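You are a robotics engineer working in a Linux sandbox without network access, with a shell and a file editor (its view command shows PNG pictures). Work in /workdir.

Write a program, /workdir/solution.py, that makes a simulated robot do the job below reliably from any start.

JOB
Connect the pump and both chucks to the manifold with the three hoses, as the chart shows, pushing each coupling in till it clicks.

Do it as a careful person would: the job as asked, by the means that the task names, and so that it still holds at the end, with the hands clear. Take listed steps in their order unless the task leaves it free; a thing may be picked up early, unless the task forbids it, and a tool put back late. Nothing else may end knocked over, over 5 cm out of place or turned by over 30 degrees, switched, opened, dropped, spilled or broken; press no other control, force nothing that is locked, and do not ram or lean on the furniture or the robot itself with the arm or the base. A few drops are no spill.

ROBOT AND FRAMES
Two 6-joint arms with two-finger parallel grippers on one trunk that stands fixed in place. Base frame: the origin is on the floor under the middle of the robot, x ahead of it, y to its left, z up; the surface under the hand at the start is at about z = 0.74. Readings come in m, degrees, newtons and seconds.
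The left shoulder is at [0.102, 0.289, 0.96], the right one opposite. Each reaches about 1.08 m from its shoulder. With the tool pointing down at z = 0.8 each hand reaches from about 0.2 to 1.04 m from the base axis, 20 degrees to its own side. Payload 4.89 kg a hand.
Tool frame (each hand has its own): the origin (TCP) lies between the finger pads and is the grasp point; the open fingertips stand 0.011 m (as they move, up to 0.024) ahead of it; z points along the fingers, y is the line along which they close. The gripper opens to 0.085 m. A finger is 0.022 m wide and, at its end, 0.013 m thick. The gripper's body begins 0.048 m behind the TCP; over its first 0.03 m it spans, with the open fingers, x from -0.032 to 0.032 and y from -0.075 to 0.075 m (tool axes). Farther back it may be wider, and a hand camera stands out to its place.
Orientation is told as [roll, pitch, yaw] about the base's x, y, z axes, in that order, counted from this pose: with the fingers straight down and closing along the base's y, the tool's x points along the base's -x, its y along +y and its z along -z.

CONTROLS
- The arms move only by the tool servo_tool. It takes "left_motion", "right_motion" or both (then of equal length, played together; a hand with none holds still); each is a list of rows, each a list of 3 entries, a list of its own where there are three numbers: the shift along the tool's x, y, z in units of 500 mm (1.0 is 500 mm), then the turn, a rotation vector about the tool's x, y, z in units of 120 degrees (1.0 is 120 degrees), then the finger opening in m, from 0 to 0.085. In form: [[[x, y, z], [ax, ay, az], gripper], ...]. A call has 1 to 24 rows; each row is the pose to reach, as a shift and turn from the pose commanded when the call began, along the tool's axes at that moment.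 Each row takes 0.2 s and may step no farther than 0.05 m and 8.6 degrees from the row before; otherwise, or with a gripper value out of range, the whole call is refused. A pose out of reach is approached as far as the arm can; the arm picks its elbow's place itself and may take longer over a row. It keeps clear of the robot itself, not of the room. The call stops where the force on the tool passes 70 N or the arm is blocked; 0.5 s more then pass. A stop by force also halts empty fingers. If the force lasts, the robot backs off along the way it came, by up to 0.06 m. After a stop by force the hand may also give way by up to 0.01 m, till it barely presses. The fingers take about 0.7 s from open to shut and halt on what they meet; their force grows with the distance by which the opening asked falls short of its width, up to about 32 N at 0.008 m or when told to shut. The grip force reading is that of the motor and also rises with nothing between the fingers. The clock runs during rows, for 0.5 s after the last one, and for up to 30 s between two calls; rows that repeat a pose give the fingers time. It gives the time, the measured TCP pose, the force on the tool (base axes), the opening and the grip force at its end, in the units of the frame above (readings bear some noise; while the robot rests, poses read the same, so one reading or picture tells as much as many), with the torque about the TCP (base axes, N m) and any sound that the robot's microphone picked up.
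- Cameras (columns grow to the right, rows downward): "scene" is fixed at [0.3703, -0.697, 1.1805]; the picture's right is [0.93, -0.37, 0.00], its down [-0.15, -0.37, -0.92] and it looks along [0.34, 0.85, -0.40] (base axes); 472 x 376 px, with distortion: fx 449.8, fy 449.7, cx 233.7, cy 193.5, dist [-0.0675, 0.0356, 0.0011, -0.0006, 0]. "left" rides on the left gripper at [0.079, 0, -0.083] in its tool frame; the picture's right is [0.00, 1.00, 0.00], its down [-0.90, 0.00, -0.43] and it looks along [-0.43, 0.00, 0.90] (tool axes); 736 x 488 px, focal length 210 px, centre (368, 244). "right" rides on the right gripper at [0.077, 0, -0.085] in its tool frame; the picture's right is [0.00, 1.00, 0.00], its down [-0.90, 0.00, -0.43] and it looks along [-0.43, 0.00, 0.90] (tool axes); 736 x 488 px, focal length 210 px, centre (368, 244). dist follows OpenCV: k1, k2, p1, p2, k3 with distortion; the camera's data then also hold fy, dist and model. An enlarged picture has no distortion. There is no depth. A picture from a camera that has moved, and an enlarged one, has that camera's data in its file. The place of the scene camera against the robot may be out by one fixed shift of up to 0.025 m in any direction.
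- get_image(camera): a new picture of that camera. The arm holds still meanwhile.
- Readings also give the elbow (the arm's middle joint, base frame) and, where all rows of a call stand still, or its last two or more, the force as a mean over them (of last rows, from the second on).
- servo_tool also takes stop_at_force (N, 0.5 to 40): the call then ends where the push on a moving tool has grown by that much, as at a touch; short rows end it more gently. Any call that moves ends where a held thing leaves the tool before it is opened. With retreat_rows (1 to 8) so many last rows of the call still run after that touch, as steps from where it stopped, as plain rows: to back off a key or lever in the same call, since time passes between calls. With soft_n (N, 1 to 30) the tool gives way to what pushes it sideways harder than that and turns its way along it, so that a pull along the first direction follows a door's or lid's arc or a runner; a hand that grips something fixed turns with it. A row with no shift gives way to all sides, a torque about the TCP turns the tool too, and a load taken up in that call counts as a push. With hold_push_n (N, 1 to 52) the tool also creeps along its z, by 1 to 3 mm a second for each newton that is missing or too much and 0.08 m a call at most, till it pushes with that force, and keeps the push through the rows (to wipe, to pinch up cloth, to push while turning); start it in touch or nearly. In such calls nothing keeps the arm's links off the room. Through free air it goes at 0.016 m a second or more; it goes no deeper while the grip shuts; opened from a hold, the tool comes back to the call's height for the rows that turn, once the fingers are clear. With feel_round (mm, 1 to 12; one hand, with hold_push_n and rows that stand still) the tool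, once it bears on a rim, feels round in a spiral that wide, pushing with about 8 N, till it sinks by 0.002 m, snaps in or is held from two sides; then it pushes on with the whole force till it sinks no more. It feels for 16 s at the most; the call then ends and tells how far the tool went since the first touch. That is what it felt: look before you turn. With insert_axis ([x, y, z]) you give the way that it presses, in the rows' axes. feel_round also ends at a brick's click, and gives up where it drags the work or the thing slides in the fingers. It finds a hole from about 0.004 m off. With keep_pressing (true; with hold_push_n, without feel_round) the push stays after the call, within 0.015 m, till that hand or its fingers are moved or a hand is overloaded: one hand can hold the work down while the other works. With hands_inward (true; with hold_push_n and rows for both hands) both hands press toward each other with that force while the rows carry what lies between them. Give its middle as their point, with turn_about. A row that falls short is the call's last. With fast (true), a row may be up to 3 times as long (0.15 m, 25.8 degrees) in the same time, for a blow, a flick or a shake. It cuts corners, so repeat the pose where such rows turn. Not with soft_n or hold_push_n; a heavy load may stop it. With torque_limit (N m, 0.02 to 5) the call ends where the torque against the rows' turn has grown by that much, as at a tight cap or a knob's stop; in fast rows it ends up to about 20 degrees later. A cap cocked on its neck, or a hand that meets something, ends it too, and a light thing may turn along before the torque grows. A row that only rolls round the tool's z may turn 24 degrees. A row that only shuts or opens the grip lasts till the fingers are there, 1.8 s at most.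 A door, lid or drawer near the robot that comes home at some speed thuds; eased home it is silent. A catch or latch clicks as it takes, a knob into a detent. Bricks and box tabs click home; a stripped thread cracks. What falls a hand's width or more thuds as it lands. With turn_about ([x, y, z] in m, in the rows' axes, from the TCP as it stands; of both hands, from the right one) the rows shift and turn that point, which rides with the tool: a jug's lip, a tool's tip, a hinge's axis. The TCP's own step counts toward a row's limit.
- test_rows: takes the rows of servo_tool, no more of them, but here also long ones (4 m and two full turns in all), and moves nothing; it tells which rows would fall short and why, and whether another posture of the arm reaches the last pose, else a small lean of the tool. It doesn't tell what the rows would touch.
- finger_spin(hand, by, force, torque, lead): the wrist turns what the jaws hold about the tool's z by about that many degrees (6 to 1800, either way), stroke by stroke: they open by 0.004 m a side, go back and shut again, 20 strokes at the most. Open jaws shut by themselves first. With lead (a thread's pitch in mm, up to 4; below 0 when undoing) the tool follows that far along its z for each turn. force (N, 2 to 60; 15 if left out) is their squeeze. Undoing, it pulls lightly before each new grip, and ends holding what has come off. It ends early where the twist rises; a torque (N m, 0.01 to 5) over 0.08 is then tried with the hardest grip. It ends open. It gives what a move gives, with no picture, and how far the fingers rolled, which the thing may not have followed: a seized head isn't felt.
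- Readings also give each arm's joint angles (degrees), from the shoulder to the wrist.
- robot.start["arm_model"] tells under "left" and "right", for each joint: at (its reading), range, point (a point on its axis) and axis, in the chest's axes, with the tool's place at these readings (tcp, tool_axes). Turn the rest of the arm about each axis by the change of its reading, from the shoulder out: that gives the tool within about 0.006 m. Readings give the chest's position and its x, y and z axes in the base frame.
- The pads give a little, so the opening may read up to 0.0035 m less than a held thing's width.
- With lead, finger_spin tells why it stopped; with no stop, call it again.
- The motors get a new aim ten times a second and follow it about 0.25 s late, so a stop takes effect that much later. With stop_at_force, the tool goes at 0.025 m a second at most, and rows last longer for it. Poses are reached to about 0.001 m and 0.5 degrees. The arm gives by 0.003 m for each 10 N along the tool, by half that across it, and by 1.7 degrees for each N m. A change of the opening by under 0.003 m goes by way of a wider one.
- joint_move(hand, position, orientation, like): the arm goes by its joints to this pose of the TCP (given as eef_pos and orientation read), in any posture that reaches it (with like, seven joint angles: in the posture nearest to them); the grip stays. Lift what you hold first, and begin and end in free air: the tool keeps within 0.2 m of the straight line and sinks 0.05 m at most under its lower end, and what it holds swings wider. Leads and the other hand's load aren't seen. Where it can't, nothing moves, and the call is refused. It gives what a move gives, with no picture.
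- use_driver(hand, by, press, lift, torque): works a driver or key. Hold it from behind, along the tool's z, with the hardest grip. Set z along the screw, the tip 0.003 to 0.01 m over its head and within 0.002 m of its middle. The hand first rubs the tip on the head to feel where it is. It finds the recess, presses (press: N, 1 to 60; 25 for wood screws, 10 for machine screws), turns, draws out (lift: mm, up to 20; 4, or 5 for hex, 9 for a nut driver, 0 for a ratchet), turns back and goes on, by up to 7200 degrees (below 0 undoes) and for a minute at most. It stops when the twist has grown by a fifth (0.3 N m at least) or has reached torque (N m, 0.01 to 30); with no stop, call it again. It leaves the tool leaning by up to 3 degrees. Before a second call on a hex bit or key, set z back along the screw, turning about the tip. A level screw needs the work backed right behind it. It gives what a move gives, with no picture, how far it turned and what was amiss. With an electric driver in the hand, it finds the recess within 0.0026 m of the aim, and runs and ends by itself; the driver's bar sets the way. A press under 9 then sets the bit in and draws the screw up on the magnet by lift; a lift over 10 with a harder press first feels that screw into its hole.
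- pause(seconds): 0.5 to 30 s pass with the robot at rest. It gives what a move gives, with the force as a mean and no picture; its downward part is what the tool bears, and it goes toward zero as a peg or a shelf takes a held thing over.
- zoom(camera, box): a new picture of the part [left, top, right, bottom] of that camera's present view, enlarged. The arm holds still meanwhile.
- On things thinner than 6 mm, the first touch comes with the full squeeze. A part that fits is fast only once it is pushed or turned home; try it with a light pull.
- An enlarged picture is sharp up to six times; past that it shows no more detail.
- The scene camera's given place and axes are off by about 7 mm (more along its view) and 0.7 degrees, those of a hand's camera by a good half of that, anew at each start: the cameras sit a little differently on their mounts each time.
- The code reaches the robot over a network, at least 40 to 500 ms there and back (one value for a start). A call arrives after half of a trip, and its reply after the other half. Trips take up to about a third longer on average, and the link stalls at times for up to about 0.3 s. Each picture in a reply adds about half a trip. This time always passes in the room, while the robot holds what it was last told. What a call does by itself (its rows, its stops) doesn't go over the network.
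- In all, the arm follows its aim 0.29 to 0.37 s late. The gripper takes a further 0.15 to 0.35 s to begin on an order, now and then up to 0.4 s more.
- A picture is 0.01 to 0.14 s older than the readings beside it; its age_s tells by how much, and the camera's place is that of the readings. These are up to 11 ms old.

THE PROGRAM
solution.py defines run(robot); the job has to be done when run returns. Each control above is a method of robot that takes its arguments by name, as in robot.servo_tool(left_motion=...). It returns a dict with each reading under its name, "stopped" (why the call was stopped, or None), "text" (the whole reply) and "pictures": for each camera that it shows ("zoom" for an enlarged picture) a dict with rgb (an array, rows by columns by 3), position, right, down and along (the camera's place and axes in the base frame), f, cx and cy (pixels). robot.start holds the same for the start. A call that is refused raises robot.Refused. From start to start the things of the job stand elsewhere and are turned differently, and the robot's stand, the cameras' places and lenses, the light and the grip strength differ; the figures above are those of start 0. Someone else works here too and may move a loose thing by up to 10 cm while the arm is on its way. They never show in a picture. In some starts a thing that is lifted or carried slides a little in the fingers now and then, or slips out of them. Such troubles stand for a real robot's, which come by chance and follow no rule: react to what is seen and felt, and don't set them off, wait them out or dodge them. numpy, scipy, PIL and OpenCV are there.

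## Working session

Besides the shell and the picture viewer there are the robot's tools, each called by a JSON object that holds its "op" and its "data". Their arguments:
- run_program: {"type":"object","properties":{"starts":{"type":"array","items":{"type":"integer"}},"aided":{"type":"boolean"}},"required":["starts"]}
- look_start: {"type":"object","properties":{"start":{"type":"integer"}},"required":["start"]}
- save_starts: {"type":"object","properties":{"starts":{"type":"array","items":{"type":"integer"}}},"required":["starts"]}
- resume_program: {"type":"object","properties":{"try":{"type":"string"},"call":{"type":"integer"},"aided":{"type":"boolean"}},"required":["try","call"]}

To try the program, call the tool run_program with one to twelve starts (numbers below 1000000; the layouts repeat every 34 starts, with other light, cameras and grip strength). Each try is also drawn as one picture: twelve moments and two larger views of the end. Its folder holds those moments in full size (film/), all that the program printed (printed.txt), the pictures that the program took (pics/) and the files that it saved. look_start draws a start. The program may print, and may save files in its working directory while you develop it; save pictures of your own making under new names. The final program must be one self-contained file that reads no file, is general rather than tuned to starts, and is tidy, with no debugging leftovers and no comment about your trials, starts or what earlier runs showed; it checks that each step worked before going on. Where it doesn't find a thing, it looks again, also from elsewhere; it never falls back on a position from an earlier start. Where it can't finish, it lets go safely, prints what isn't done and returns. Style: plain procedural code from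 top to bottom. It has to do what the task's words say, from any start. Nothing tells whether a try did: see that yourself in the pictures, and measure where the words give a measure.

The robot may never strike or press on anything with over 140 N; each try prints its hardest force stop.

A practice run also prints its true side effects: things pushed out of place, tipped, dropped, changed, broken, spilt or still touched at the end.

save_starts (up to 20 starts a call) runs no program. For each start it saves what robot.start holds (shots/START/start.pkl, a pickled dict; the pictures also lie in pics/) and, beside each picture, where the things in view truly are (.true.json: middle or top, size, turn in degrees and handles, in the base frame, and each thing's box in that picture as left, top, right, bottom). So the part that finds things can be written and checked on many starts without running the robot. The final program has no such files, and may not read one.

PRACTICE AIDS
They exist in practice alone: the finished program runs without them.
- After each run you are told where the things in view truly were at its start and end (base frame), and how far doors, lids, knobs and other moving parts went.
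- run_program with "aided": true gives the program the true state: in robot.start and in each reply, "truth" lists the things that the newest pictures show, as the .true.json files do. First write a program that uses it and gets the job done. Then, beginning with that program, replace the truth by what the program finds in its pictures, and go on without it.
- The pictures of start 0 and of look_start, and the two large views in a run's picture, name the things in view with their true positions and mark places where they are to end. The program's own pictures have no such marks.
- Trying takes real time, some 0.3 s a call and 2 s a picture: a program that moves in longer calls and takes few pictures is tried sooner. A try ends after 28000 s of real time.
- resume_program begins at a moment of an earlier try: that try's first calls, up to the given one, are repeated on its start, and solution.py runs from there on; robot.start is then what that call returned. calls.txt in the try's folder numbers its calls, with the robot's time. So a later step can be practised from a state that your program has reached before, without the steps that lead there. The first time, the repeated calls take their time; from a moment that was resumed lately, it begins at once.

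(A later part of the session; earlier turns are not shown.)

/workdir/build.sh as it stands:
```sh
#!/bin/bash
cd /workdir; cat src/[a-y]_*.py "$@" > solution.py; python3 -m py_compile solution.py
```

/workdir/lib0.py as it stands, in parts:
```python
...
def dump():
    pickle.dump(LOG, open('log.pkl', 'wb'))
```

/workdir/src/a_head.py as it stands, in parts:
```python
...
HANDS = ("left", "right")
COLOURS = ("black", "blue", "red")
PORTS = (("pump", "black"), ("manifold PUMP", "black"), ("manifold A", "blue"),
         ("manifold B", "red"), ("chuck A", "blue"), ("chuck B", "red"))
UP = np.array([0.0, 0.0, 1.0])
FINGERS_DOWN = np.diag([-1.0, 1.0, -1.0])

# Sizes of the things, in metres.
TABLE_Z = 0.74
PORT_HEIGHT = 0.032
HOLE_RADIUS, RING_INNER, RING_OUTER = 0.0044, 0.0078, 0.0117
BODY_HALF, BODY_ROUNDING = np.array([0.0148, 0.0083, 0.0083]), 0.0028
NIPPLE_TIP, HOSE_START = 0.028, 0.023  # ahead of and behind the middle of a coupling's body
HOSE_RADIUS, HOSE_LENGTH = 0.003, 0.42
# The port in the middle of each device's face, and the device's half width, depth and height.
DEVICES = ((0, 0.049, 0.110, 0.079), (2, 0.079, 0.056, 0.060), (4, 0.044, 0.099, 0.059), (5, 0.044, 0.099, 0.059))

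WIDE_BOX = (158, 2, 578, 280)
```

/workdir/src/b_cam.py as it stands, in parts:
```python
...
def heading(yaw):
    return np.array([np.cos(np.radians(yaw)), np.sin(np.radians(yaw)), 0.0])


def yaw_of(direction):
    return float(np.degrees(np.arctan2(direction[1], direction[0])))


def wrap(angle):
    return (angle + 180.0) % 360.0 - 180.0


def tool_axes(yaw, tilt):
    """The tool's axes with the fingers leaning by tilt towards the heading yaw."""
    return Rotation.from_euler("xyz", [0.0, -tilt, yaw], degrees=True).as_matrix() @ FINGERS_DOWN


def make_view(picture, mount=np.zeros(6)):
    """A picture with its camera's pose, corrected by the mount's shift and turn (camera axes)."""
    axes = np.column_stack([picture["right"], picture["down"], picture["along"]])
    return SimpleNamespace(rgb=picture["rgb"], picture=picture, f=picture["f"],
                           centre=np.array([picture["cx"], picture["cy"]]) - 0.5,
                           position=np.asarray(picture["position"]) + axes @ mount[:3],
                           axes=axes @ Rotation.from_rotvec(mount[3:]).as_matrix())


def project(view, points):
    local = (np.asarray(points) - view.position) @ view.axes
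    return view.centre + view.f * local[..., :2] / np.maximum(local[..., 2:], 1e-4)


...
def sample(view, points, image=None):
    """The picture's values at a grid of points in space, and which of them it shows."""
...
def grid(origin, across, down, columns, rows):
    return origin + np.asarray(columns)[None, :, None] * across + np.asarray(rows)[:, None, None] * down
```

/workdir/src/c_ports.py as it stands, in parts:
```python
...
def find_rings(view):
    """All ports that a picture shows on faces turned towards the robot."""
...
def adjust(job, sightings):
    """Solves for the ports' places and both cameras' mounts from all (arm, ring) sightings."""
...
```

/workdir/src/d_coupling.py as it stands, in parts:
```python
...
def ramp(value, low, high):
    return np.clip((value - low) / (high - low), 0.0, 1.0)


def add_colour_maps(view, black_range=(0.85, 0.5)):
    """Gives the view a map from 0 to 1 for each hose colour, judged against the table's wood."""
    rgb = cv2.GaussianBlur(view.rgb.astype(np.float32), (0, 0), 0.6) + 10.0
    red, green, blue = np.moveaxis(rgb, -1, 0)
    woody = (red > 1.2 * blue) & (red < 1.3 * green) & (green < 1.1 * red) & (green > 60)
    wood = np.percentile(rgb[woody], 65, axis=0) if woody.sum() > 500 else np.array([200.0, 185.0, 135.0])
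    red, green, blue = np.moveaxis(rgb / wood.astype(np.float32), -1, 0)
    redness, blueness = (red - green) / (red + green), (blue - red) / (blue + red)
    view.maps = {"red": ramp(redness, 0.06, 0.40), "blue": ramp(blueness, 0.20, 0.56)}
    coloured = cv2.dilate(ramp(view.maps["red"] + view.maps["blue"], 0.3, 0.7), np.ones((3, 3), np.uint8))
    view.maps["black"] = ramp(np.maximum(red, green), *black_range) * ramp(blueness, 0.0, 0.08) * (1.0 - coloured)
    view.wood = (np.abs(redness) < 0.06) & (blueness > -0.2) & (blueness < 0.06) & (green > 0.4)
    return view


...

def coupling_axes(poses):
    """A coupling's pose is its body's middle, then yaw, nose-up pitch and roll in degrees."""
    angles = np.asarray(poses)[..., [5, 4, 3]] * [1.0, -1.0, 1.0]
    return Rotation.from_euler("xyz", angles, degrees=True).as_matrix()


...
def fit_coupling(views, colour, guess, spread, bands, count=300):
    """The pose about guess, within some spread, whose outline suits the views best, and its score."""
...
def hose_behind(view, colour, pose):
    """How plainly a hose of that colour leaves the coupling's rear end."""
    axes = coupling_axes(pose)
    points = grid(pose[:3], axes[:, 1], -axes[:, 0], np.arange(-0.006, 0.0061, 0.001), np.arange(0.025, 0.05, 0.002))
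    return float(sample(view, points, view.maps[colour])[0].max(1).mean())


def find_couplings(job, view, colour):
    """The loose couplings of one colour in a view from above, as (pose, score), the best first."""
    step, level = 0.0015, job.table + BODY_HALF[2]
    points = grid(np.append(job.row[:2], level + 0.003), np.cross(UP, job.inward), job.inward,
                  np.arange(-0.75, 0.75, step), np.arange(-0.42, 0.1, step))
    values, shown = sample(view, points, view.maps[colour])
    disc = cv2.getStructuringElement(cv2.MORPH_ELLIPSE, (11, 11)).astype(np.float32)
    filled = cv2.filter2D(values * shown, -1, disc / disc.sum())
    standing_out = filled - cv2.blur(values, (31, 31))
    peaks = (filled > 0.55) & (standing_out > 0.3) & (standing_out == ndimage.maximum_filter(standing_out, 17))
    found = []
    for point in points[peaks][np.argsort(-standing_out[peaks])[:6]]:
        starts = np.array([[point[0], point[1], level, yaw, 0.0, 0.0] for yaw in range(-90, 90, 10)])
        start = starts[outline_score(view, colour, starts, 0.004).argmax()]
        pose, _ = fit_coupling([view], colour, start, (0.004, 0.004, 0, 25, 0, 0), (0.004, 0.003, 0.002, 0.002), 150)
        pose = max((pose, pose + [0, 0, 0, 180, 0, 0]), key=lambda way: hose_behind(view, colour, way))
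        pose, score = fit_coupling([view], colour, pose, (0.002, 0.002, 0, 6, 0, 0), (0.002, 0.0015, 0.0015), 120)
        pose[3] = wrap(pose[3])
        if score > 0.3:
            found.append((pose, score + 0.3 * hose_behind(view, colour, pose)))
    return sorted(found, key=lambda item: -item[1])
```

```bash
cd /workdir && python3 - <<'E'
s=open('src/a_head.py').read()
s=s[:s.index('# Sizes of the things')]+'''# Sizes of the things, in metres.
TABLE_Z = 0.74
PORT_HEIGHT, LYING_HEIGHT = 0.032, 0.0085
HOLE_RADIUS, RING_INNER, RING_OUTER = 0.0044, 0.0078, 0.0117
BODY_HALF, BODY_ROUNDING = np.array([0.0148, 0.0083, 0.0083]), 0.0028
NIPPLE_TIP, SEATED, HOSE_START = 0.028, 0.015, 0.023  # from the middle of a coupling's body
HOSE_RADIUS, HOSE_LENGTH = 0.003, 0.42
# The port in the middle of each device's face, and the device's half width, depth and height.
DEVICES = ((0, 0.049, 0.110, 0.079), (2, 0.079, 0.056, 0.060), (4, 0.044, 0.099, 0.059), (5, 0.044, 0.099, 0.059))

# A coupling is held with the fingers leaning towards its nipple and its middle this far past the TCP.
GRIP_TILT, GRIP_DEPTH, GRIP_OPENING = 10.0, 0.0195, 0.028
WIDE_BOX = (158, 2, 578, 280)
'''
open('src/a_head.py','w').write(s)

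s=open('src/d_coupling.py').read()
a=s.index('def add_colour_maps'); b=s.index('def coupling_axes')
s=s[:a]+'''def add_colour_maps(view):
    """Gives the view a map from 0 to 1 for each hose colour, judged against the table's wood."""
    rgb = cv2.GaussianBlur(view.rgb.astype(np.float32), (0, 0), 0.6) + 10.0
    red, green, blue = np.moveaxis(rgb, -1, 0)
    woody = (red > 1.2 * blue) & (red < 1.3 * green) & (green < 1.1 * red) & (green > 60)
    wood = np.percentile(rgb[woody], 65, axis=0) if woody.sum() > 500 else np.array([200.0, 185.0, 135.0])
    red, green, blue = np.moveaxis(rgb / wood.astype(np.float32), -1, 0)
    redness, blueness = (red - green) / (red + green), (blue - red) / (blue + red)
    view.maps = {"red": ramp(redness, 0.06, 0.40), "blue": ramp(blueness, 0.20, 0.56)}
    plain = 1.0 - cv2.dilate(ramp(view.maps["red"] + view.maps["blue"], 0.3, 0.7), np.ones((3, 3), np.uint8))
    view.maps["black"] = ramp(np.maximum(red, green), 0.85, 0.5) * ramp(blueness, 0.0, 0.08) * plain
    view.dark = ramp(np.maximum(red, green), 0.55, 0.30) * plain
    view.wood = (np.abs(redness) < 0.06) & (blueness > -0.2) & (blueness < 0.06) & (green > 0.4)
    return view


def box_corners(origin, ahead, along, across, up):
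    """The corners of an upright box, given by its spans ahead, to the left and upwards."""
    return origin + np.array(list(itertools.product(along, across, up))) @ [ahead, np.cross(UP, ahead), UP]


def device_boxes(job):
    """The devices and their mounting tabs."""
    boxes = []
    for index, half, depth, height in DEVICES:
        foot = job.ports[index].middle - PORT_HEIGHT * UP
        boxes.append(box_corners(foot, job.inward, (-0.001, depth), (-half - 0.002, half + 0.002), (0.0, height)))
        boxes.append(box_corners(foot, job.inward, (depth / 2 - 0.016, depth), (-half - 0.025, half + 0.025), (0.0, 0.006)))
    return boxes


def coupling_box(pose, margin):
    half = BODY_HALF + margin
    return box_corners(pose[:3], heading(pose[3]), (-HOSE_START, half[0]), (-half[1], half[1]), (-half[2], half[2]))


def without(view, boxes, keep=None):
    """A copy of the view whose colour maps are cleared where it shows these boxes."""
    keep = np.ones(view.rgb.shape[:2], np.float32) if keep is None else keep
    for corners in boxes:
        if ((corners - view.position) @ view.axes[:, 2]).min() > 0.02:
            cv2.fillConvexPoly(keep, cv2.convexHull(np.round(project(view, corners)).astype(np.int32)), 0.0)
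    return SimpleNamespace(**{**vars(view), "maps": {colour: view.maps[colour] * keep for colour in COLOURS}})


def table_only(job, view):
    """A copy of the view whose colour maps are cleared off the table and on the devices."""
    keep = np.zeros(view.rgb.shape[:2], np.float32)
    width = int(0.012 * view.f / (view.position[2] - job.table)) | 1
    wood = cv2.morphologyEx(view.wood.astype(np.uint8), cv2.MORPH_OPEN, np.ones((5, 5), np.uint8))
    patches, count = ndimage.label(cv2.dilate(wood, np.ones((width, width), np.uint8)))
    if count:
        largest = patches == 1 + np.bincount(patches.ravel())[1:].argmax()
        cv2.fillConvexPoly(keep, cv2.convexHull(cv2.findNonZero(wood * largest)), 1.0)
    return without(view, device_boxes(job), keep)


'''+s[b:]
s=s.replace("job.table + BODY_HALF[2]","job.table + LYING_HEIGHT")
s+='''

def in_the_way(job, view, pose):
    """For each colour, how far (0 to 1) such a hose lies where the fingers come down beside a coupling."""
    view = without(view, [coupling_box(pose, 0.002)])
    ahead, across = heading(pose[3]), np.r_[-0.029:-0.0105:0.001, 0.011:0.0295:0.001]
    points = grid(pose[:3] - 0.003 * UP, np.cross(UP, ahead), ahead, across, np.arange(-0.014, 0.0141, 0.001))
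    return {colour: float(ramp((sample(view, points, view.maps[colour])[0] > 0.6).sum(), 10, 50)) for colour in COLOURS}
'''
open('src/d_coupling.py','w').write(s)

s=open('src/b_cam.py').read()
s=s.replace('''def make_view(picture, mount=np.zeros(6)):''','''def tilt_of(axes):
    return float(np.degrees(np.arctan2(-axes[2, 0], -axes[2, 2])))


def make_view(picture, mount=np.zeros(6)):''')
open('src/b_cam.py','w').write(s)
E
cat > src/m_move.py <<'E'


# ---------------------------------------------------------------- moving and looking

def read(job, reply):
    """Keeps the readings of a reply."""
    for hand, arm in job.arms.items():
        turn = Rotation.from_euler("xyz", reply[hand + "_orientation"], degrees=True)
        arm.position, arm.axes = np.array(reply[hand + "_eef_pos"]), turn.as_matrix() @ FINGERS_DOWN
        arm.force = np.array(reply.get(hand + "_mean force", reply[hand + "_contact_force"]))
        arm.width = reply[hand + "_gripper_width"]
    return reply


def rows_through(arm, poses, step, least=1):
    """Rows that lead the tool from its last aim through these (position, axes) poses."""
    rows = [arm.aim]
    for position, axes in poses:
        start, start_axes = rows[-1]
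        spin = Rotation.from_matrix(start_axes.T @ axes).as_rotvec()
        count = int(np.ceil(max(least, np.linalg.norm(position - start) / step, np.linalg.norm(spin) / 0.13)))
        rows += [(start + part * (position - start), start_axes @ Rotation.from_rotvec(part * spin).as_matrix())
                 for part in np.arange(1, count + 1) / count]
    return rows[1:]


def as_motion(arm, rows):
    start, start_axes = arm.aim
    return [[(start_axes.T @ (position - start) / 0.5).tolist(),
             (Rotation.from_matrix(start_axes.T @ axes).as_rotvec(degrees=True) / 120.0).tolist(), arm.opening]
            for position, axes in rows]


def play(job, paths, **options):
    """Plays the rows of one or both hands; returns the last reply."""
    for first in range(0, len(paths[0][1]), 16):
        parts = [(arm, rows[first:first + 16]) for arm, rows in paths]
        motions = {arm.hand + "_motion": as_motion(arm, rows) for arm, rows in parts}
        reply = read(job, job.robot.servo_tool(**motions, **options))
        cut_short = reply["stopped"] or "hold_push_n" in options
        for arm, rows in parts:
            astray = np.linalg.norm(arm.position - rows[-1][0]) > 0.02
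            arm.aim = (arm.position, arm.axes) if cut_short else rows[-1]
            if astray and not cut_short: say('ASTRAY', arm.hand, arm.position, rows[-1][0], reply['text'][-400:])  #D
        if cut_short:
            break
    return reply


def move(job, arm, *poses, step=0.045, rest=0, **options):
    """Moves one hand through the poses, and rests there for so many rows."""
    rows = rows_through(arm, poses, step)
    return play(job, [(arm, rows + rows[-1:] * rest)], **options)


def move_both(job, goals):
    """Moves both hands at once, each straight to the pose given under its name."""
    count = max(len(rows_through(arm, [goals[hand]], 0.045)) for hand, arm in job.arms.items())
    paths = [(arm, rows_through(arm, [goals[hand]], 0.045, count)) for hand, arm in job.arms.items()]
    return play(job, [(arm, rows + rows[-1:]) for arm, rows in paths])


def settle(job, arm, pose, step=0.045):
    """Moves a hand through free air and takes out what error is left; True if it got there."""
    if move(job, arm, pose, step=step, rest=2)["stopped"]:
        return False
    arm.aim = (arm.position, arm.axes)
    return np.linalg.norm(arm.position - pose[0]) < 0.006


def set_fingers(job, arm, opening):
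    arm.opening = opening
    move(job, arm, arm.aim, rest=2)


def rise(job, arm, height):
    """Takes a hand straight up until it is at least that far over the table."""
    if arm.position[2] < job.table + height - 0.005:
        move(job, arm, (np.append(arm.aim[0][:2], job.table + height), arm.aim[1]))


def parked(job, arm):
    return np.array([0.6, 0.47 * arm.side, job.table + 0.3]), tool_axes(0, 10)


def look(job, arm, box):
    """An enlarged picture from a hand's camera."""
    return make_view(job.robot.zoom(camera=arm.hand, box=[int(edge) for edge in box])["pictures"]["zoom"], arm.mount)


def look_at(job, arm, point, span):
    """An enlarged picture about a point, span metres from top to bottom, with its colour maps."""
    turned = {name: arm.axes @ way for name, way in arm.lens.items()}
    whole = make_view({**arm.picture, **turned, "position": arm.position + turned["position"]}, arm.mount)
    size = np.array(whole.rgb.shape[1::-1])
    half = size / 2 * np.clip(span * whole.f / np.linalg.norm(point - whole.position) / size[1], 1 / 6, 1)
    middle = np.clip(project(whole, point), half, size - half)
    return add_colour_maps(look(job, arm, np.concatenate([middle - half, middle + half])))


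def pose_to_see(arm, target, yaw, tilt, distance, below=10.0):
    """The tool's pose from which its camera sees target that many degrees clear of the fingertips."""
    slant = np.radians(tilt + 25.5 - below)
    axes = tool_axes(yaw, tilt)
    return target - distance * (np.sin(slant) * heading(yaw) - np.cos(slant) * UP) - axes @ arm.lens["position"], axes


def begin(robot):
    """What the program knows of the robot and the job."""
    job = SimpleNamespace(robot=robot, table=TABLE_Z, ports=[], arms={hand: SimpleNamespace(hand=hand) for hand in HANDS})
    read(job, robot.start)
    for arm, side in zip(job.arms.values(), (1.0, -1.0)):
        arm.side, arm.aim, arm.opening, arm.mount = side, (arm.position, arm.axes), 0.085, np.zeros(6)
        arm.picture, arm.shoulder = robot.start["pictures"][arm.hand], np.array([0.06, 0.42 * side])
        arm.lens = {name: arm.axes.T @ arm.picture[name] for name in ("right", "down", "along")}
        arm.lens["position"] = arm.axes.T @ (arm.picture["position"] - arm.position)
    return job
E
cat > src/n_survey.py <<'E'


# ---------------------------------------------------------------- finding the ports

def park(job):
    """Takes both hands up and out to their own sides."""
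    for arm in job.arms.values():
        rise(job, arm, 0.15)
    move_both(job, {hand: parked(job, arm) for hand, arm in job.arms.items()})


def see_rings(job, arm, pose):
    move(job, arm, pose, rest=1)
    return [(arm, ring) for ring in find_rings(look(job, arm, WIDE_BOX))]


def survey(job):
    """Looks at the ports from several sides with each hand; True once all six are known."""
    sightings = []
    park(job)
    for back, outward, swing in ((0.0, 0.0, 32.0), (0.06, 0.12, 24.0), (-0.06, -0.1, 38.0)):
        for arm in job.arms.values():
            stand = np.array([0.68 - back, 0.08 + (0.2 + outward) * arm.side, TABLE_Z + 0.21])
            first = see_rings(job, arm, (stand, tool_axes(0, 35)))
            sightings += first
            if first:
                outermost = max((ring.middle for _, ring in first), key=lambda middle: middle[1] * arm.side)
                target = outermost - 0.13 * arm.side * heading(90)
                for yaw, tilt, distance in ((0, 12, 0.24), (swing, 35, 0.25), (0, 52, 0.22), (-swing, 35, 0.25)):
                    sightings += see_rings(job, arm, pose_to_see(arm, target, yaw, tilt, distance))
            park(job)
        ports = adjust(job, sightings)
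        say('ports', [(p.colour, p.middle) for p in ports], [a.mount for a in job.arms.values()])  #D
        if [port.colour for port in ports] == [colour for _, colour in PORTS]:
            job.row = np.mean([port.middle for port in ports], 0)
            job.table = job.row[2] - PORT_HEIGHT
            job.yaw = yaw_of(ports[0].middle - ports[-1].middle) - 90
            job.inward = heading(job.yaw)
            for port, (name, _) in zip(ports, PORTS):
                port.name, port.latched, port.plug, port.failures = name, False, None, 0
            job.ports = ports
            return True
    return False
E
cat > src/o_plan.py <<'E'


# ---------------------------------------------------------------- choosing what to do next

def at_port(job, port, gap=0.0):
    """The pose of a coupling in line with a port, that far out of its seat."""
    return np.concatenate([port.middle - (SEATED + gap) * job.inward, [job.yaw, 0.0, 0.0]])


def scan(job, shift):
    """A view of the table from above by each hand."""
    for arm in job.arms.values():
        rise(job, arm, 0.12)
    middle = np.append(job.row[:2], job.table + 0.32) - 0.09 * job.inward + shift
    move_both(job, {hand: (middle + 0.2 * arm.side * heading(90), tool_axes(0, 0)) for hand, arm in job.arms.items()})
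    return [add_colour_maps(look(job, arm, WIDE_BOX)) for arm in job.arms.values()]


def nearest_view(views, point):
    return min(views, key=lambda view: np.linalg.norm(view.position - point))


def plug_in_port(job, views, port):
    """The pose of the coupling that sits in a port, or None."""
    view = nearest_view(views, port.middle)
    pose, score = fit_coupling([view], port.colour, at_port(job, port, 0.003), (0.005, 0.001, 0.001, 4, 5, 0),
                               (0.003, 0.002, 0.002, 0.0015), 150)
    say('  plug', port.name, port.latched, '%.2f %.2f' % (score, hose_behind(view, port.colour, pose)), pose - at_port(job, port))  #D
    return pose if score > 0.3 and hose_behind(view, port.colour, pose) > 0.4 else None


def loose_couplings(job, views):
    """The couplings that still have to be pushed in, each with its port and what lies in its way."""
    plugs = [coupling_box(port.plug, 0.002) for port in job.ports if port.plug is not None]
    tables = [table_only(job, view) for view in views]
    loose = []
    for colour in COLOURS:
        ports = [port for port in job.ports if port.colour == colour]
        loose += [SimpleNamespace(pose=port.plug, port=port) for port in ports if port.plug is not None and not port.latched]
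        free = [port for port in ports if port.plug is None]
        seen = [item for view in tables if free for item in find_couplings(job, without(view, plugs), colour)]
        poses = []
        say('  seen', colour, [(p[[0, 1, 3]].round(3), round(s, 2)) for p, s in seen])  #D
        for pose, score in sorted(seen, key=lambda item: -item[1]):
            if score > 0.5 and len(poses) < len(free) and all(np.linalg.norm((pose - other)[:2]) > 0.03 for other in poses):
                poses.append(pose)
        if len(poses) == len(free):
            loose += [SimpleNamespace(pose=pose, port=port) for pose, port in zip(sorted(poses, key=lambda pose: -pose[1]), free)]
        elif poses:
            loose.append(SimpleNamespace(pose=poses[0], port=min(free, key=lambda port: abs(port.middle[1] - poses[0][1]))))
    for end in loose:
        end.hindered = in_the_way(job, nearest_view(tables, end.pose[:3]), end.pose)
    return loose


def hose_course(first, second):
    """Roughly how a hose lies between couplings at these two poses, from nipple to nipple."""
    part = np.linspace(0.0, 1.0, 50)[:, None]
    ways = [heading(pose[3]) for pose in (first, second)]
    ends = [pose[:3] - HOSE_START * way for pose, way in zip((first, second), ways)]
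    for bulge in np.arange(0.02, 0.4, 0.01):
        points = ((1 - part) ** 2 * ((1 + 2 * part) * ends[0] - 3 * part * bulge * ways[0])
                  + part ** 2 * ((3 - 2 * part) * ends[1] - 3 * (1 - part) * bulge * ways[1]))
        if np.linalg.norm(np.diff(points, axis=0), axis=1).sum() > HOSE_LENGTH:
            break
    return np.vstack([first[:3] + 0.01 * ways[0], points, second[:3] + 0.01 * ways[1]])[:, :2]


def next_coupling(job, loose):
    """The first of the order in which the fewest couplings get covered by hoses before their turn."""
    cover = {}
    for colour in COLOURS:
        ports = [port for port in job.ports if port.colour == colour]
        ends = [index for index, end in enumerate(loose) if end.port.colour == colour]
        cover[colour, ()] = [end.hindered[colour] for end in loose]
        for moved in [part for count in (1, 2) for part in itertools.combinations(ends, count)]:
            lying = {loose[index].port.name: loose[index].pose for index in ends if index not in moved}
            ports.sort(key=lambda port: port.name in lying)
            course = hose_course(*(lying.get(port.name, at_port(job, port)) for port in ports))
            gaps = [np.linalg.norm((course[:30] if end.port.colour == colour else course) - end.pose[:2], axis=1).min()
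                    for end in loose]
            cover[colour, moved] = 0.7 * ramp(np.array(gaps), 0.075, 0.025)

    def cost(order):
        total = 0.0
        for place, index in enumerate(order):
            for colour in COLOURS:
                moved = tuple(sorted(other for other in order[:place] if loose[other].port.colour == colour))
                total += cover[colour, moved][index] * 0.9 ** place
            total += 0.02 * (place > 0 and loose[order[place - 1]].port.colour != loose[index].port.colour)
        first = loose[order[0]].port
        begun = any(port.latched for port in job.ports if port.colour == first.colour)
        return total + 0.3 * first.failures - 0.03 * begun

    order = min(itertools.permutations(range(len(loose))), key=cost)
    say('  order', [loose[i].port.name for i in order], '%.2f' % cost(order), [(e.port.name, e.hindered) for e in loose if max(e.hindered.values())])  #D
    return loose[order[0]]


def spare_reach(arm, pose):
    """How much farther an arm could stretch while it holds a coupling at this pose."""
    wrist = pose[:2] - 0.045 * heading(pose[3])[:2]
    return 0.92 - np.linalg.norm(wrist - arm.shoulder)


def best_arm(job, end):
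    able = [arm for arm in job.arms.values() if spare_reach(arm, end.pose) > 0] or job.arms.values()
    return max(able, key=lambda arm: min(spare_reach(arm, end.pose), spare_reach(arm, at_port(job, end.port))))
E
cat > src/p_work.py <<'E'


# ---------------------------------------------------------------- handling a coupling

def holding_pose(grip, pose, lift=0.0):
    """The tool's pose that puts a coupling, held with this grip, at a pose or that far above it."""
    axes = tool_axes(pose[3], grip.tilt + pose[4])
    return pose[:3] + lift * UP - axes @ grip.offset, axes


def held_pose(arm, grip):
    """Where the coupling in a hand is now."""
    return np.concatenate([arm.position + arm.axes @ grip.offset,
                           [yaw_of(arm.axes[:, 1]) - 90, tilt_of(arm.axes) - grip.tilt, 0.0]])


def grip_of(arm, pose):
    """The grip with which a hand holds a coupling that is at this pose."""
    return SimpleNamespace(offset=arm.axes.T @ (pose[:3] - arm.position) * [1, 0, 1], tilt=tilt_of(arm.axes) - pose[4])


def usual_grip():
    return SimpleNamespace(offset=np.array([0.0, 0.0, GRIP_DEPTH]), tilt=GRIP_TILT)


def holds_coupling(arm):
    return 0.0135 < arm.width < 0.0195


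def hover_over(job, arm, end):
    """Brings a hand over a coupling and measures its pose anew; None if it isn't there any more."""
    pose, colour, hanging = end.pose, end.port.colour, end.port.plug is not None
    plugs = [coupling_box(port.plug, 0.002) for port in job.ports if port.plug is not None and port is not end.port]
    arm.opening = GRIP_OPENING
    move_both(job, {hand: holding_pose(usual_grip(), pose, 0.11) if other is arm else parked(job, other)
                    for hand, other in job.arms.items()})
    for _ in range(3):
        if not settle(job, arm, holding_pose(usual_grip(), pose, 0.075)):
            return None
        view = look_at(job, arm, pose[:3], 0.13)
        table = table_only(job, view)
        spread = (0.004, 0.002, 0.001, 5, 8, 0) if hanging else (0.004, 0.004, 0, 8, 0, 0)
        fresh, score = fit_coupling([view if hanging else without(table, plugs)], colour, pose, spread,
                                    (0.003, 0.002, 0.0015, 0.001, 0.001, 0.0007))
        say('  hover', fresh, '%.2f' % score, fresh - pose, in_the_way(job, table, fresh), truth_of(colour, fresh)); keep('hover', view, fresh)  #D
        if score < 0.35:
            return None
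        shift, pose = fresh - pose, fresh
        if np.linalg.norm(shift[:3]) < 0.008 and abs(shift[3]) < 10:
            end.hindered = in_the_way(job, table, pose)
            return pose
    return None


def pick_up(job, arm, pose):
    """Grips a coupling from above; returns the grip, or None with the fingers open again."""
    settle(job, arm, holding_pose(usual_grip(), pose, 0.03))
    reply = move(job, arm, holding_pose(usual_grip(), pose), step=0.005, stop_at_force=5)
    short = arm.position[2] - holding_pose(usual_grip(), pose)[0][2]
    say('  down', '%.4f' % short, arm.force, reply['stopped'])  #D
    if short < 0.006:
        set_fingers(job, arm, 0.0)
        say('  closed', arm.width, arm.force)  #D
        if holds_coupling(arm):
            return grip_of(arm, pose)
        set_fingers(job, arm, GRIP_OPENING)
    return None


def lay_down(job, arm, grip):
    """Sets the held coupling on the table under the hand, and lets go."""
    pose = held_pose(arm, grip)
    pose[2], pose[4] = job.table + LYING_HEIGHT + 0.001, 0.0
    position, axes = holding_pose(grip, pose)
    position[2] = max(position[2], job.table + 0.028)
    move(job, arm, (position, axes), step=0.005, stop_at_force=4)
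    set_fingers(job, arm, GRIP_OPENING)


def carry(job, arm, grip, goal):
    """Carries the held coupling to a pose, clear of the devices and plugs; False if it fell out."""
    start = held_pose(arm, grip)
    level = job.row[2] + 0.028
    back = start.copy()
    back[:3] -= max(0.0, (start[:3] - job.row) @ job.inward + 0.06) * job.inward
    poses = [holding_pose(grip, back)] if start[2] > job.table + 0.02 else [holding_pose(grip, start, 0.015)]
    poses += [holding_pose(grip, pose, level - pose[2]) for pose in (back, goal)]
    reply = move(job, arm, *poses, step=0.025)
    say('  carried', arm.width, arm.force, reply['stopped'], reply.get('heard'))  #D
    return holds_coupling(arm)


def see_grip(job, arm, colour, grip):
    """The grip as the hand's camera shows it, or None where that makes no sense."""
    expected = held_pose(arm, grip)
    view = look_at(job, arm, expected[:3], 0.065)
    view.maps["black"] = view.dark
    fits = [fit_coupling([view], colour, expected + np.append(slide * arm.axes[:, 2], [0, pitch, 0]),
                         (0.001, 0.0005, 0.003, 0, 8, 0), (0.003, 0.002, 0.0015, 0.001, 0.001, 0.0006, 0.0006, 0.0004), 200)
            for slide, pitch in ((0.0, 0.0), (0.005, 12.0))]
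    pose, score = fits[1] if fits[1][1] > fits[0][1] + 0.04 else fits[0]
    tips = [place[:3] + NIPPLE_TIP * coupling_axes(place)[:, 0] for place in (pose, expected)]
    say('  held', [((p - expected).round(4), round(s, 2)) for p, s in fits], 'tip', tips[0] - tips[1], 'true-expected', truth_of(colour, expected)); keep('held', view, pose)  #D
    if score < 0.25:
        return None
    return grip if np.linalg.norm(tips[0] - tips[1]) < 0.002 and abs(pose[4] - expected[4]) < 4 else grip_of(arm, pose)


def gap_left(job, arm, grip, port):
    return (at_port(job, port) - held_pose(arm, grip))[:3] @ job.inward


def push_home(job, arm, grip, port):
    """Pushes the held coupling into its port and tries it with a light pull; True if it has latched."""
    settle(job, arm, holding_pose(grip, at_port(job, port, 0.018)), step=0.015)
    move(job, arm, holding_pose(grip, at_port(job, port, 0.016)))
    position, axes = holding_pose(grip, at_port(job, port, -0.008))
    reply = move(job, arm, (position, axes), step=0.002, rest=1, stop_at_force=20)
    clicked = "heard" in reply
    say('  push', '%.4f' % gap_left(job, arm, grip, port), arm.force, reply['stopped'], reply.get('heard'), arm.width)  #D
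    if not clicked and holds_coupling(arm):
        move(job, arm, (arm.position - 0.002 * job.inward, axes))
        reply = move(job, arm, arm.aim, rest=3, hold_push_n=24, feel_round=4, insert_axis=(axes.T @ job.inward).tolist())
        clicked = "heard" in reply
        say('  feel', '%.4f' % gap_left(job, arm, grip, port), arm.force, reply['stopped'], reply.get('heard'), arm.width)  #D
    if not holds_coupling(arm) or not (clicked or gap_left(job, arm, grip, port) < 0.003):
        return False
    home = arm.position
    move(job, arm, (home - 0.0055 * job.inward, axes), step=0.003, rest=3)
    say('  pull', '%.4f' % ((home - arm.position) @ job.inward), arm.force)  #D
    if arm.force @ job.inward < 4.5:
        return False
    move(job, arm, (home - 0.0015 * job.inward, axes))
    return True


def connect(job, end):
    """One go at bringing a coupling into its port; the hand is empty afterwards."""
    arm, port = best_arm(job, end), end.port
    say('CONNECT', port.name, arm.hand, end.pose, clock())  #D
    pose = hover_over(job, arm, end)
    grip = pose is not None and pick_up(job, arm, pose)
    if not grip:
        return
    stage = at_port(job, port, 0.05)
    while spare_reach(arm, stage + np.append(0.05 * job.inward, [0, 0, 0])) < 0:
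        stage[:2] += 0.02 * np.array([-1.0, 2.0 * arm.side])
    if carry(job, arm, grip, stage):
        for _ in range(3 if np.allclose(stage, at_port(job, port, 0.05)) else 0):
            settle(job, arm, holding_pose(grip, stage), step=0.015)
            seen = holds_coupling(arm) and see_grip(job, arm, port.colour, grip)
            if not seen or seen.offset[2] > GRIP_DEPTH + 0.005 or abs(seen.tilt - GRIP_TILT) > 12:
                grip = seen or grip
                break
            grip = seen
            port.latched = push_home(job, arm, grip, port)
            if port.latched or not holds_coupling(arm):
                break
            move(job, arm, (arm.position - 0.02 * job.inward, arm.aim[1]), step=0.004, stop_at_force=12)
            if gap_left(job, arm, grip, port) < 0.012:
                break
    if holds_coupling(arm) and gap_left(job, arm, grip, port) > 0.016:
        lay_down(job, arm, grip)
    else:
        set_fingers(job, arm, GRIP_OPENING)
E
cat > src/y_run.py <<'E'


# ---------------------------------------------------------------- the job

def connect_all(job):
    """Works until every port shows its latched coupling, or there is nothing more to try."""
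    shifts = itertools.cycle(np.array([[0, 0, 0], [-0.05, 0.07, -0.04], [0.03, -0.07, -0.04], [-0.08, 0, 0.05]]))
    shift, idle = next(shifts), 0
    for _ in range(30):
        views = scan(job, shift)
        for view in views: keep('scan', view)  #D
        for port in job.ports:
            port.plug = plug_in_port(job, views, port) if port.latched or port.failures else None
            port.latched = port.latched and port.plug is not None
        if all(port.latched for port in job.ports):
            return
        loose = loose_couplings(job, views)
        if not loose:
            shift, idle = next(shifts), idle + 1
            if idle > 4:
                return
            continue
        end = next_coupling(job, loose)
        connect(job, end)
        end.port.failures += not end.port.latched
        if sum(port.failures for port in job.ports) > 7: return  #D


def run(robot):
    job = begin(robot)
    if survey(job):
        connect_all(job)
    park(job)
    missing = [port.name for port in job.ports if not port.latched] if job.ports else [name for name, _ in PORTS]
    print("Not connected: " + ", ".join(missing) if missing else "All three hoses are connected.")
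E
cat > devrun.py <<'E'

import pickle, traceback, time
LOG=[]; STATE={'truth':None,'clock':0}
OUT=open('out.txt','w')
np.set_printoptions(precision=4,suppress=True,linewidth=250)
def say(*a):
    OUT.write(' '.join(str(x) for x in a).replace('array','')+'\n'); OUT.flush()
def clock(): return 't=%s call=%s'%(STATE['clock'],STATE.get('n'))
def keep(name,view,pose=None):
    LOG.append((name,dict(view.picture,rgb=cv2.imencode('.jpg',view.rgb,[cv2.IMWRITE_JPEG_QUALITY,97,cv2.IMWRITE_JPEG_SAMPLING_FACTOR,cv2.IMWRITE_JPEG_SAMPLING_FACTOR_444])[1]),dict(position=view.position,axes=view.axes,pose=pose,truth=STATE['truth'],clock=STATE['clock'],job=jobstate())))
def jobstate():
    j=STATE.get('job')
    return pickle.dumps({k:v for k,v in vars(j).items() if k not in ('robot','arms')}) if j else None
def truth_of(colour,pose):
    T=[t for t in STATE['truth'] or [] if t['name']==colour+' coupling']
    if not T: return ''
    t=min(T,key=lambda t:np.linalg.norm(np.array(t['centre'])-pose[:3]))
    y,p=t['yaw']+90,t['tilt']-90
    d=np.r_[np.array(t['centre'])-0.0065*coupling_axes(np.array([0,0,0,y,p,0.]))[:,0],y,p,0]-pose
    d[:3]*=1000; d[3]=wrap(d[3])
    return 'TRUE'+str(d.round(1))
class Spy:
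    def __init__(s,robot): s._r=robot; s.start=robot.start; s.Refused=robot.Refused
    def __getattr__(s,name):
        def call(**k):
            r=getattr(s._r,name)(**k)
            STATE['n']=STATE.get('n',0)+1
            if 'clock' in r: STATE['clock']=r['clock']
            if name=='zoom' and 'truth' in r: STATE['truth']=r['truth']
            if r.get('stopped') and 'stop_at_force' not in k and 'hold_push_n' not in k: say('  !!STOP',clock(),r['stopped'])
            if r.get('heard') and 'stop_at_force' not in k and 'hold_push_n' not in k: say('  !!HEARD',clock(),r['heard'])
            return r
        return call
_run,_begin=run,begin
def begin(robot):
    STATE['job']=_begin(robot); return STATE['job']
def run(robot):
    try: _run(Spy(robot))
    except Exception: say(traceback.format_exc()); print('CRASH')
    say('END',clock())
    pickle.dump(LOG,open('log.pkl','wb'))
E
./build.sh devrun.py
```

```text
(no output)
```

{"op": "run_program", "data": {"starts": [0,1,8,14], "aided": true}}

```text
start 0: the program ran to its end; ended at 259 s after 141 calls; force stops 0; side effects: none; picture: runs/009_start0/film.png
truly, at the start (base frame, m): black hose middle [0.668, 0.409, 0.744]; black coupling middle [0.803, 0.481, 0.748], turned -96.0 degrees; black coupling middle [0.786, 0.312, 0.748], turned -96.0 degrees; blue hose middle [0.574, 0.173, 0.744]; blue coupling middle [0.725, 0.196, 0.748], turned -115.0 degrees; blue coupling middle [0.652, 0.042, 0.748], turned -115.0 degrees; red hose middle [0.544, -0.21, 0.744]; red coupling middle [0.615, -0.075, 0.748], turned -62.0 degrees; red coupling middle [0.696, -0.225, 0.748], turned -62.0 degrees
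truly, at the end (base frame, m): black hose middle [0.683, 0.276, 0.756]; black coupling middle [0.81, 0.349, 0.772], turned -90.0 degrees; black coupling middle [0.811, 0.204, 0.772], turned -90.0 degrees; blue hose middle [0.687, 0.054, 0.755]; blue coupling middle [0.811, 0.149, 0.772], turned -90.0 degrees; blue coupling middle [0.811, -0.041, 0.772], turned -90.0 degrees; red hose middle [0.698, -0.045, 0.759]; red coupling middle [0.811, 0.094, 0.772], turned -90.0 degrees; red coupling middle [0.81, -0.186, 0.772], turned -90.0 degrees
All three hoses are connected.

start 1: the program ran to its end; ended at 250 s after 156 calls; force stops 0; side effects: none; picture: runs/009_start1/film.png
truly, at the start (base frame, m): black hose middle [0.581, 0.23, 0.744]; black coupling middle [0.652, 0.364, 0.748], turned -63.0 degrees; black coupling middle [0.734, 0.215, 0.748], turned -61.0 degrees; blue hose middle [0.565, 0.083, 0.746]; blue coupling middle [0.697, 0.162, 0.749], turned -92.0 degrees; blue coupling middle [0.686, -0.01, 0.748], turned -94.0 degrees; red hose middle [0.616, -0.183, 0.744]; red coupling middle [0.768, -0.169, 0.748], turned -119.0 degrees; red coupling middle [0.687, -0.318, 0.748], turned -119.0 degrees
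truly, at the end (base frame, m): black hose middle [0.684, 0.277, 0.756]; black coupling middle [0.81, 0.349, 0.772], turned -90.0 degrees; black coupling middle [0.811, 0.204, 0.772], turned -90.0 degrees; blue hose middle [0.687, 0.053, 0.755]; blue coupling middle [0.811, 0.149, 0.772], turned -90.0 degrees; blue coupling middle [0.811, -0.041, 0.771], turned -90.0 degrees; red hose middle [0.699, -0.045, 0.759]; red coupling middle [0.81, 0.094, 0.772], turned -90.0 degrees; red coupling middle [0.811, -0.186, 0.772], turned -90.0 degrees
All three hoses are connected.

start 8: the program ran to its end; ended at 223 s after 141 calls; force stops 0; side effects: none; picture: runs/009_start8/film.png
truly, at the start (base frame, m): black hose middle [0.574, 0.293, 0.745]; black coupling middle [0.718, 0.344, 0.748], turned -104.0 degrees; black coupling middle [0.675, 0.178, 0.749], turned -105.0 degrees; blue hose middle [0.665, 0.18, 0.744]; blue coupling middle [0.793, 0.263, 0.748], turned -91.0 degrees; blue coupling middle [0.791, 0.093, 0.748], turned -91.0 degrees; red hose middle [0.638, -0.179, 0.744]; red coupling middle [0.789, -0.16, 0.748], turned -117.0 degrees; red coupling middle [0.713, -0.312, 0.748], turned -117.0 degrees
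truly, at the end (base frame, m): black hose middle [0.719, 0.241, 0.755]; black coupling middle [0.845, 0.314, 0.771], turned -90.0 degrees; black coupling middle [0.846, 0.169, 0.772], turned -90.0 degrees; blue hose middle [0.721, 0.02, 0.754]; blue coupling middle [0.845, 0.114, 0.771], turned -90.0 degrees; blue coupling middle [0.846, -0.076, 0.772], turned -90.0 degrees; red hose middle [0.734, -0.081, 0.758]; red coupling middle [0.846, 0.059, 0.772], turned -90.0 degrees; red coupling middle [0.846, -0.221, 0.772], turned -90.0 degrees
All three hoses are connected.

start 14: the program ran to its end; ended at 235 s after 141 calls; force stops 0; side effects: none; picture: runs/009_start14/film.png
truly, at the start (base frame, m): black hose middle [0.587, 0.125, 0.744]; black coupling middle [0.676, 0.249, 0.748], turned -70.0 degrees; black coupling middle [0.736, 0.089, 0.748], turned -70.0 degrees; blue hose middle [0.597, -0.141, 0.744]; blue coupling middle [0.665, -0.028, 0.748], turned -56.0 degrees; blue coupling middle [0.76, -0.169, 0.748], turned -56.0 degrees; red hose middle [0.516, -0.257, 0.742]; red coupling middle [0.667, -0.243, 0.748], turned -119.0 degrees; red coupling middle [0.586, -0.392, 0.748], turned -118.0 degrees
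truly, at the end (base frame, m): black hose middle [0.684, 0.136, 0.755]; black coupling middle [0.811, 0.208, 0.772], turned -90.0 degrees; black coupling middle [0.811, 0.063, 0.772], turned -90.0 degrees; blue hose middle [0.693, -0.061, 0.755]; blue coupling middle [0.811, 0.008, 0.772], turned -90.0 degrees; blue coupling middle [0.81, -0.182, 0.772], turned -90.0 degrees; red hose middle [0.699, -0.187, 0.758]; red coupling middle [0.811, -0.047, 0.772], turned -90.0 degrees; red coupling middle [0.811, -0.327, 0.772], turned -90.0 degrees
All three hoses are connected.
```

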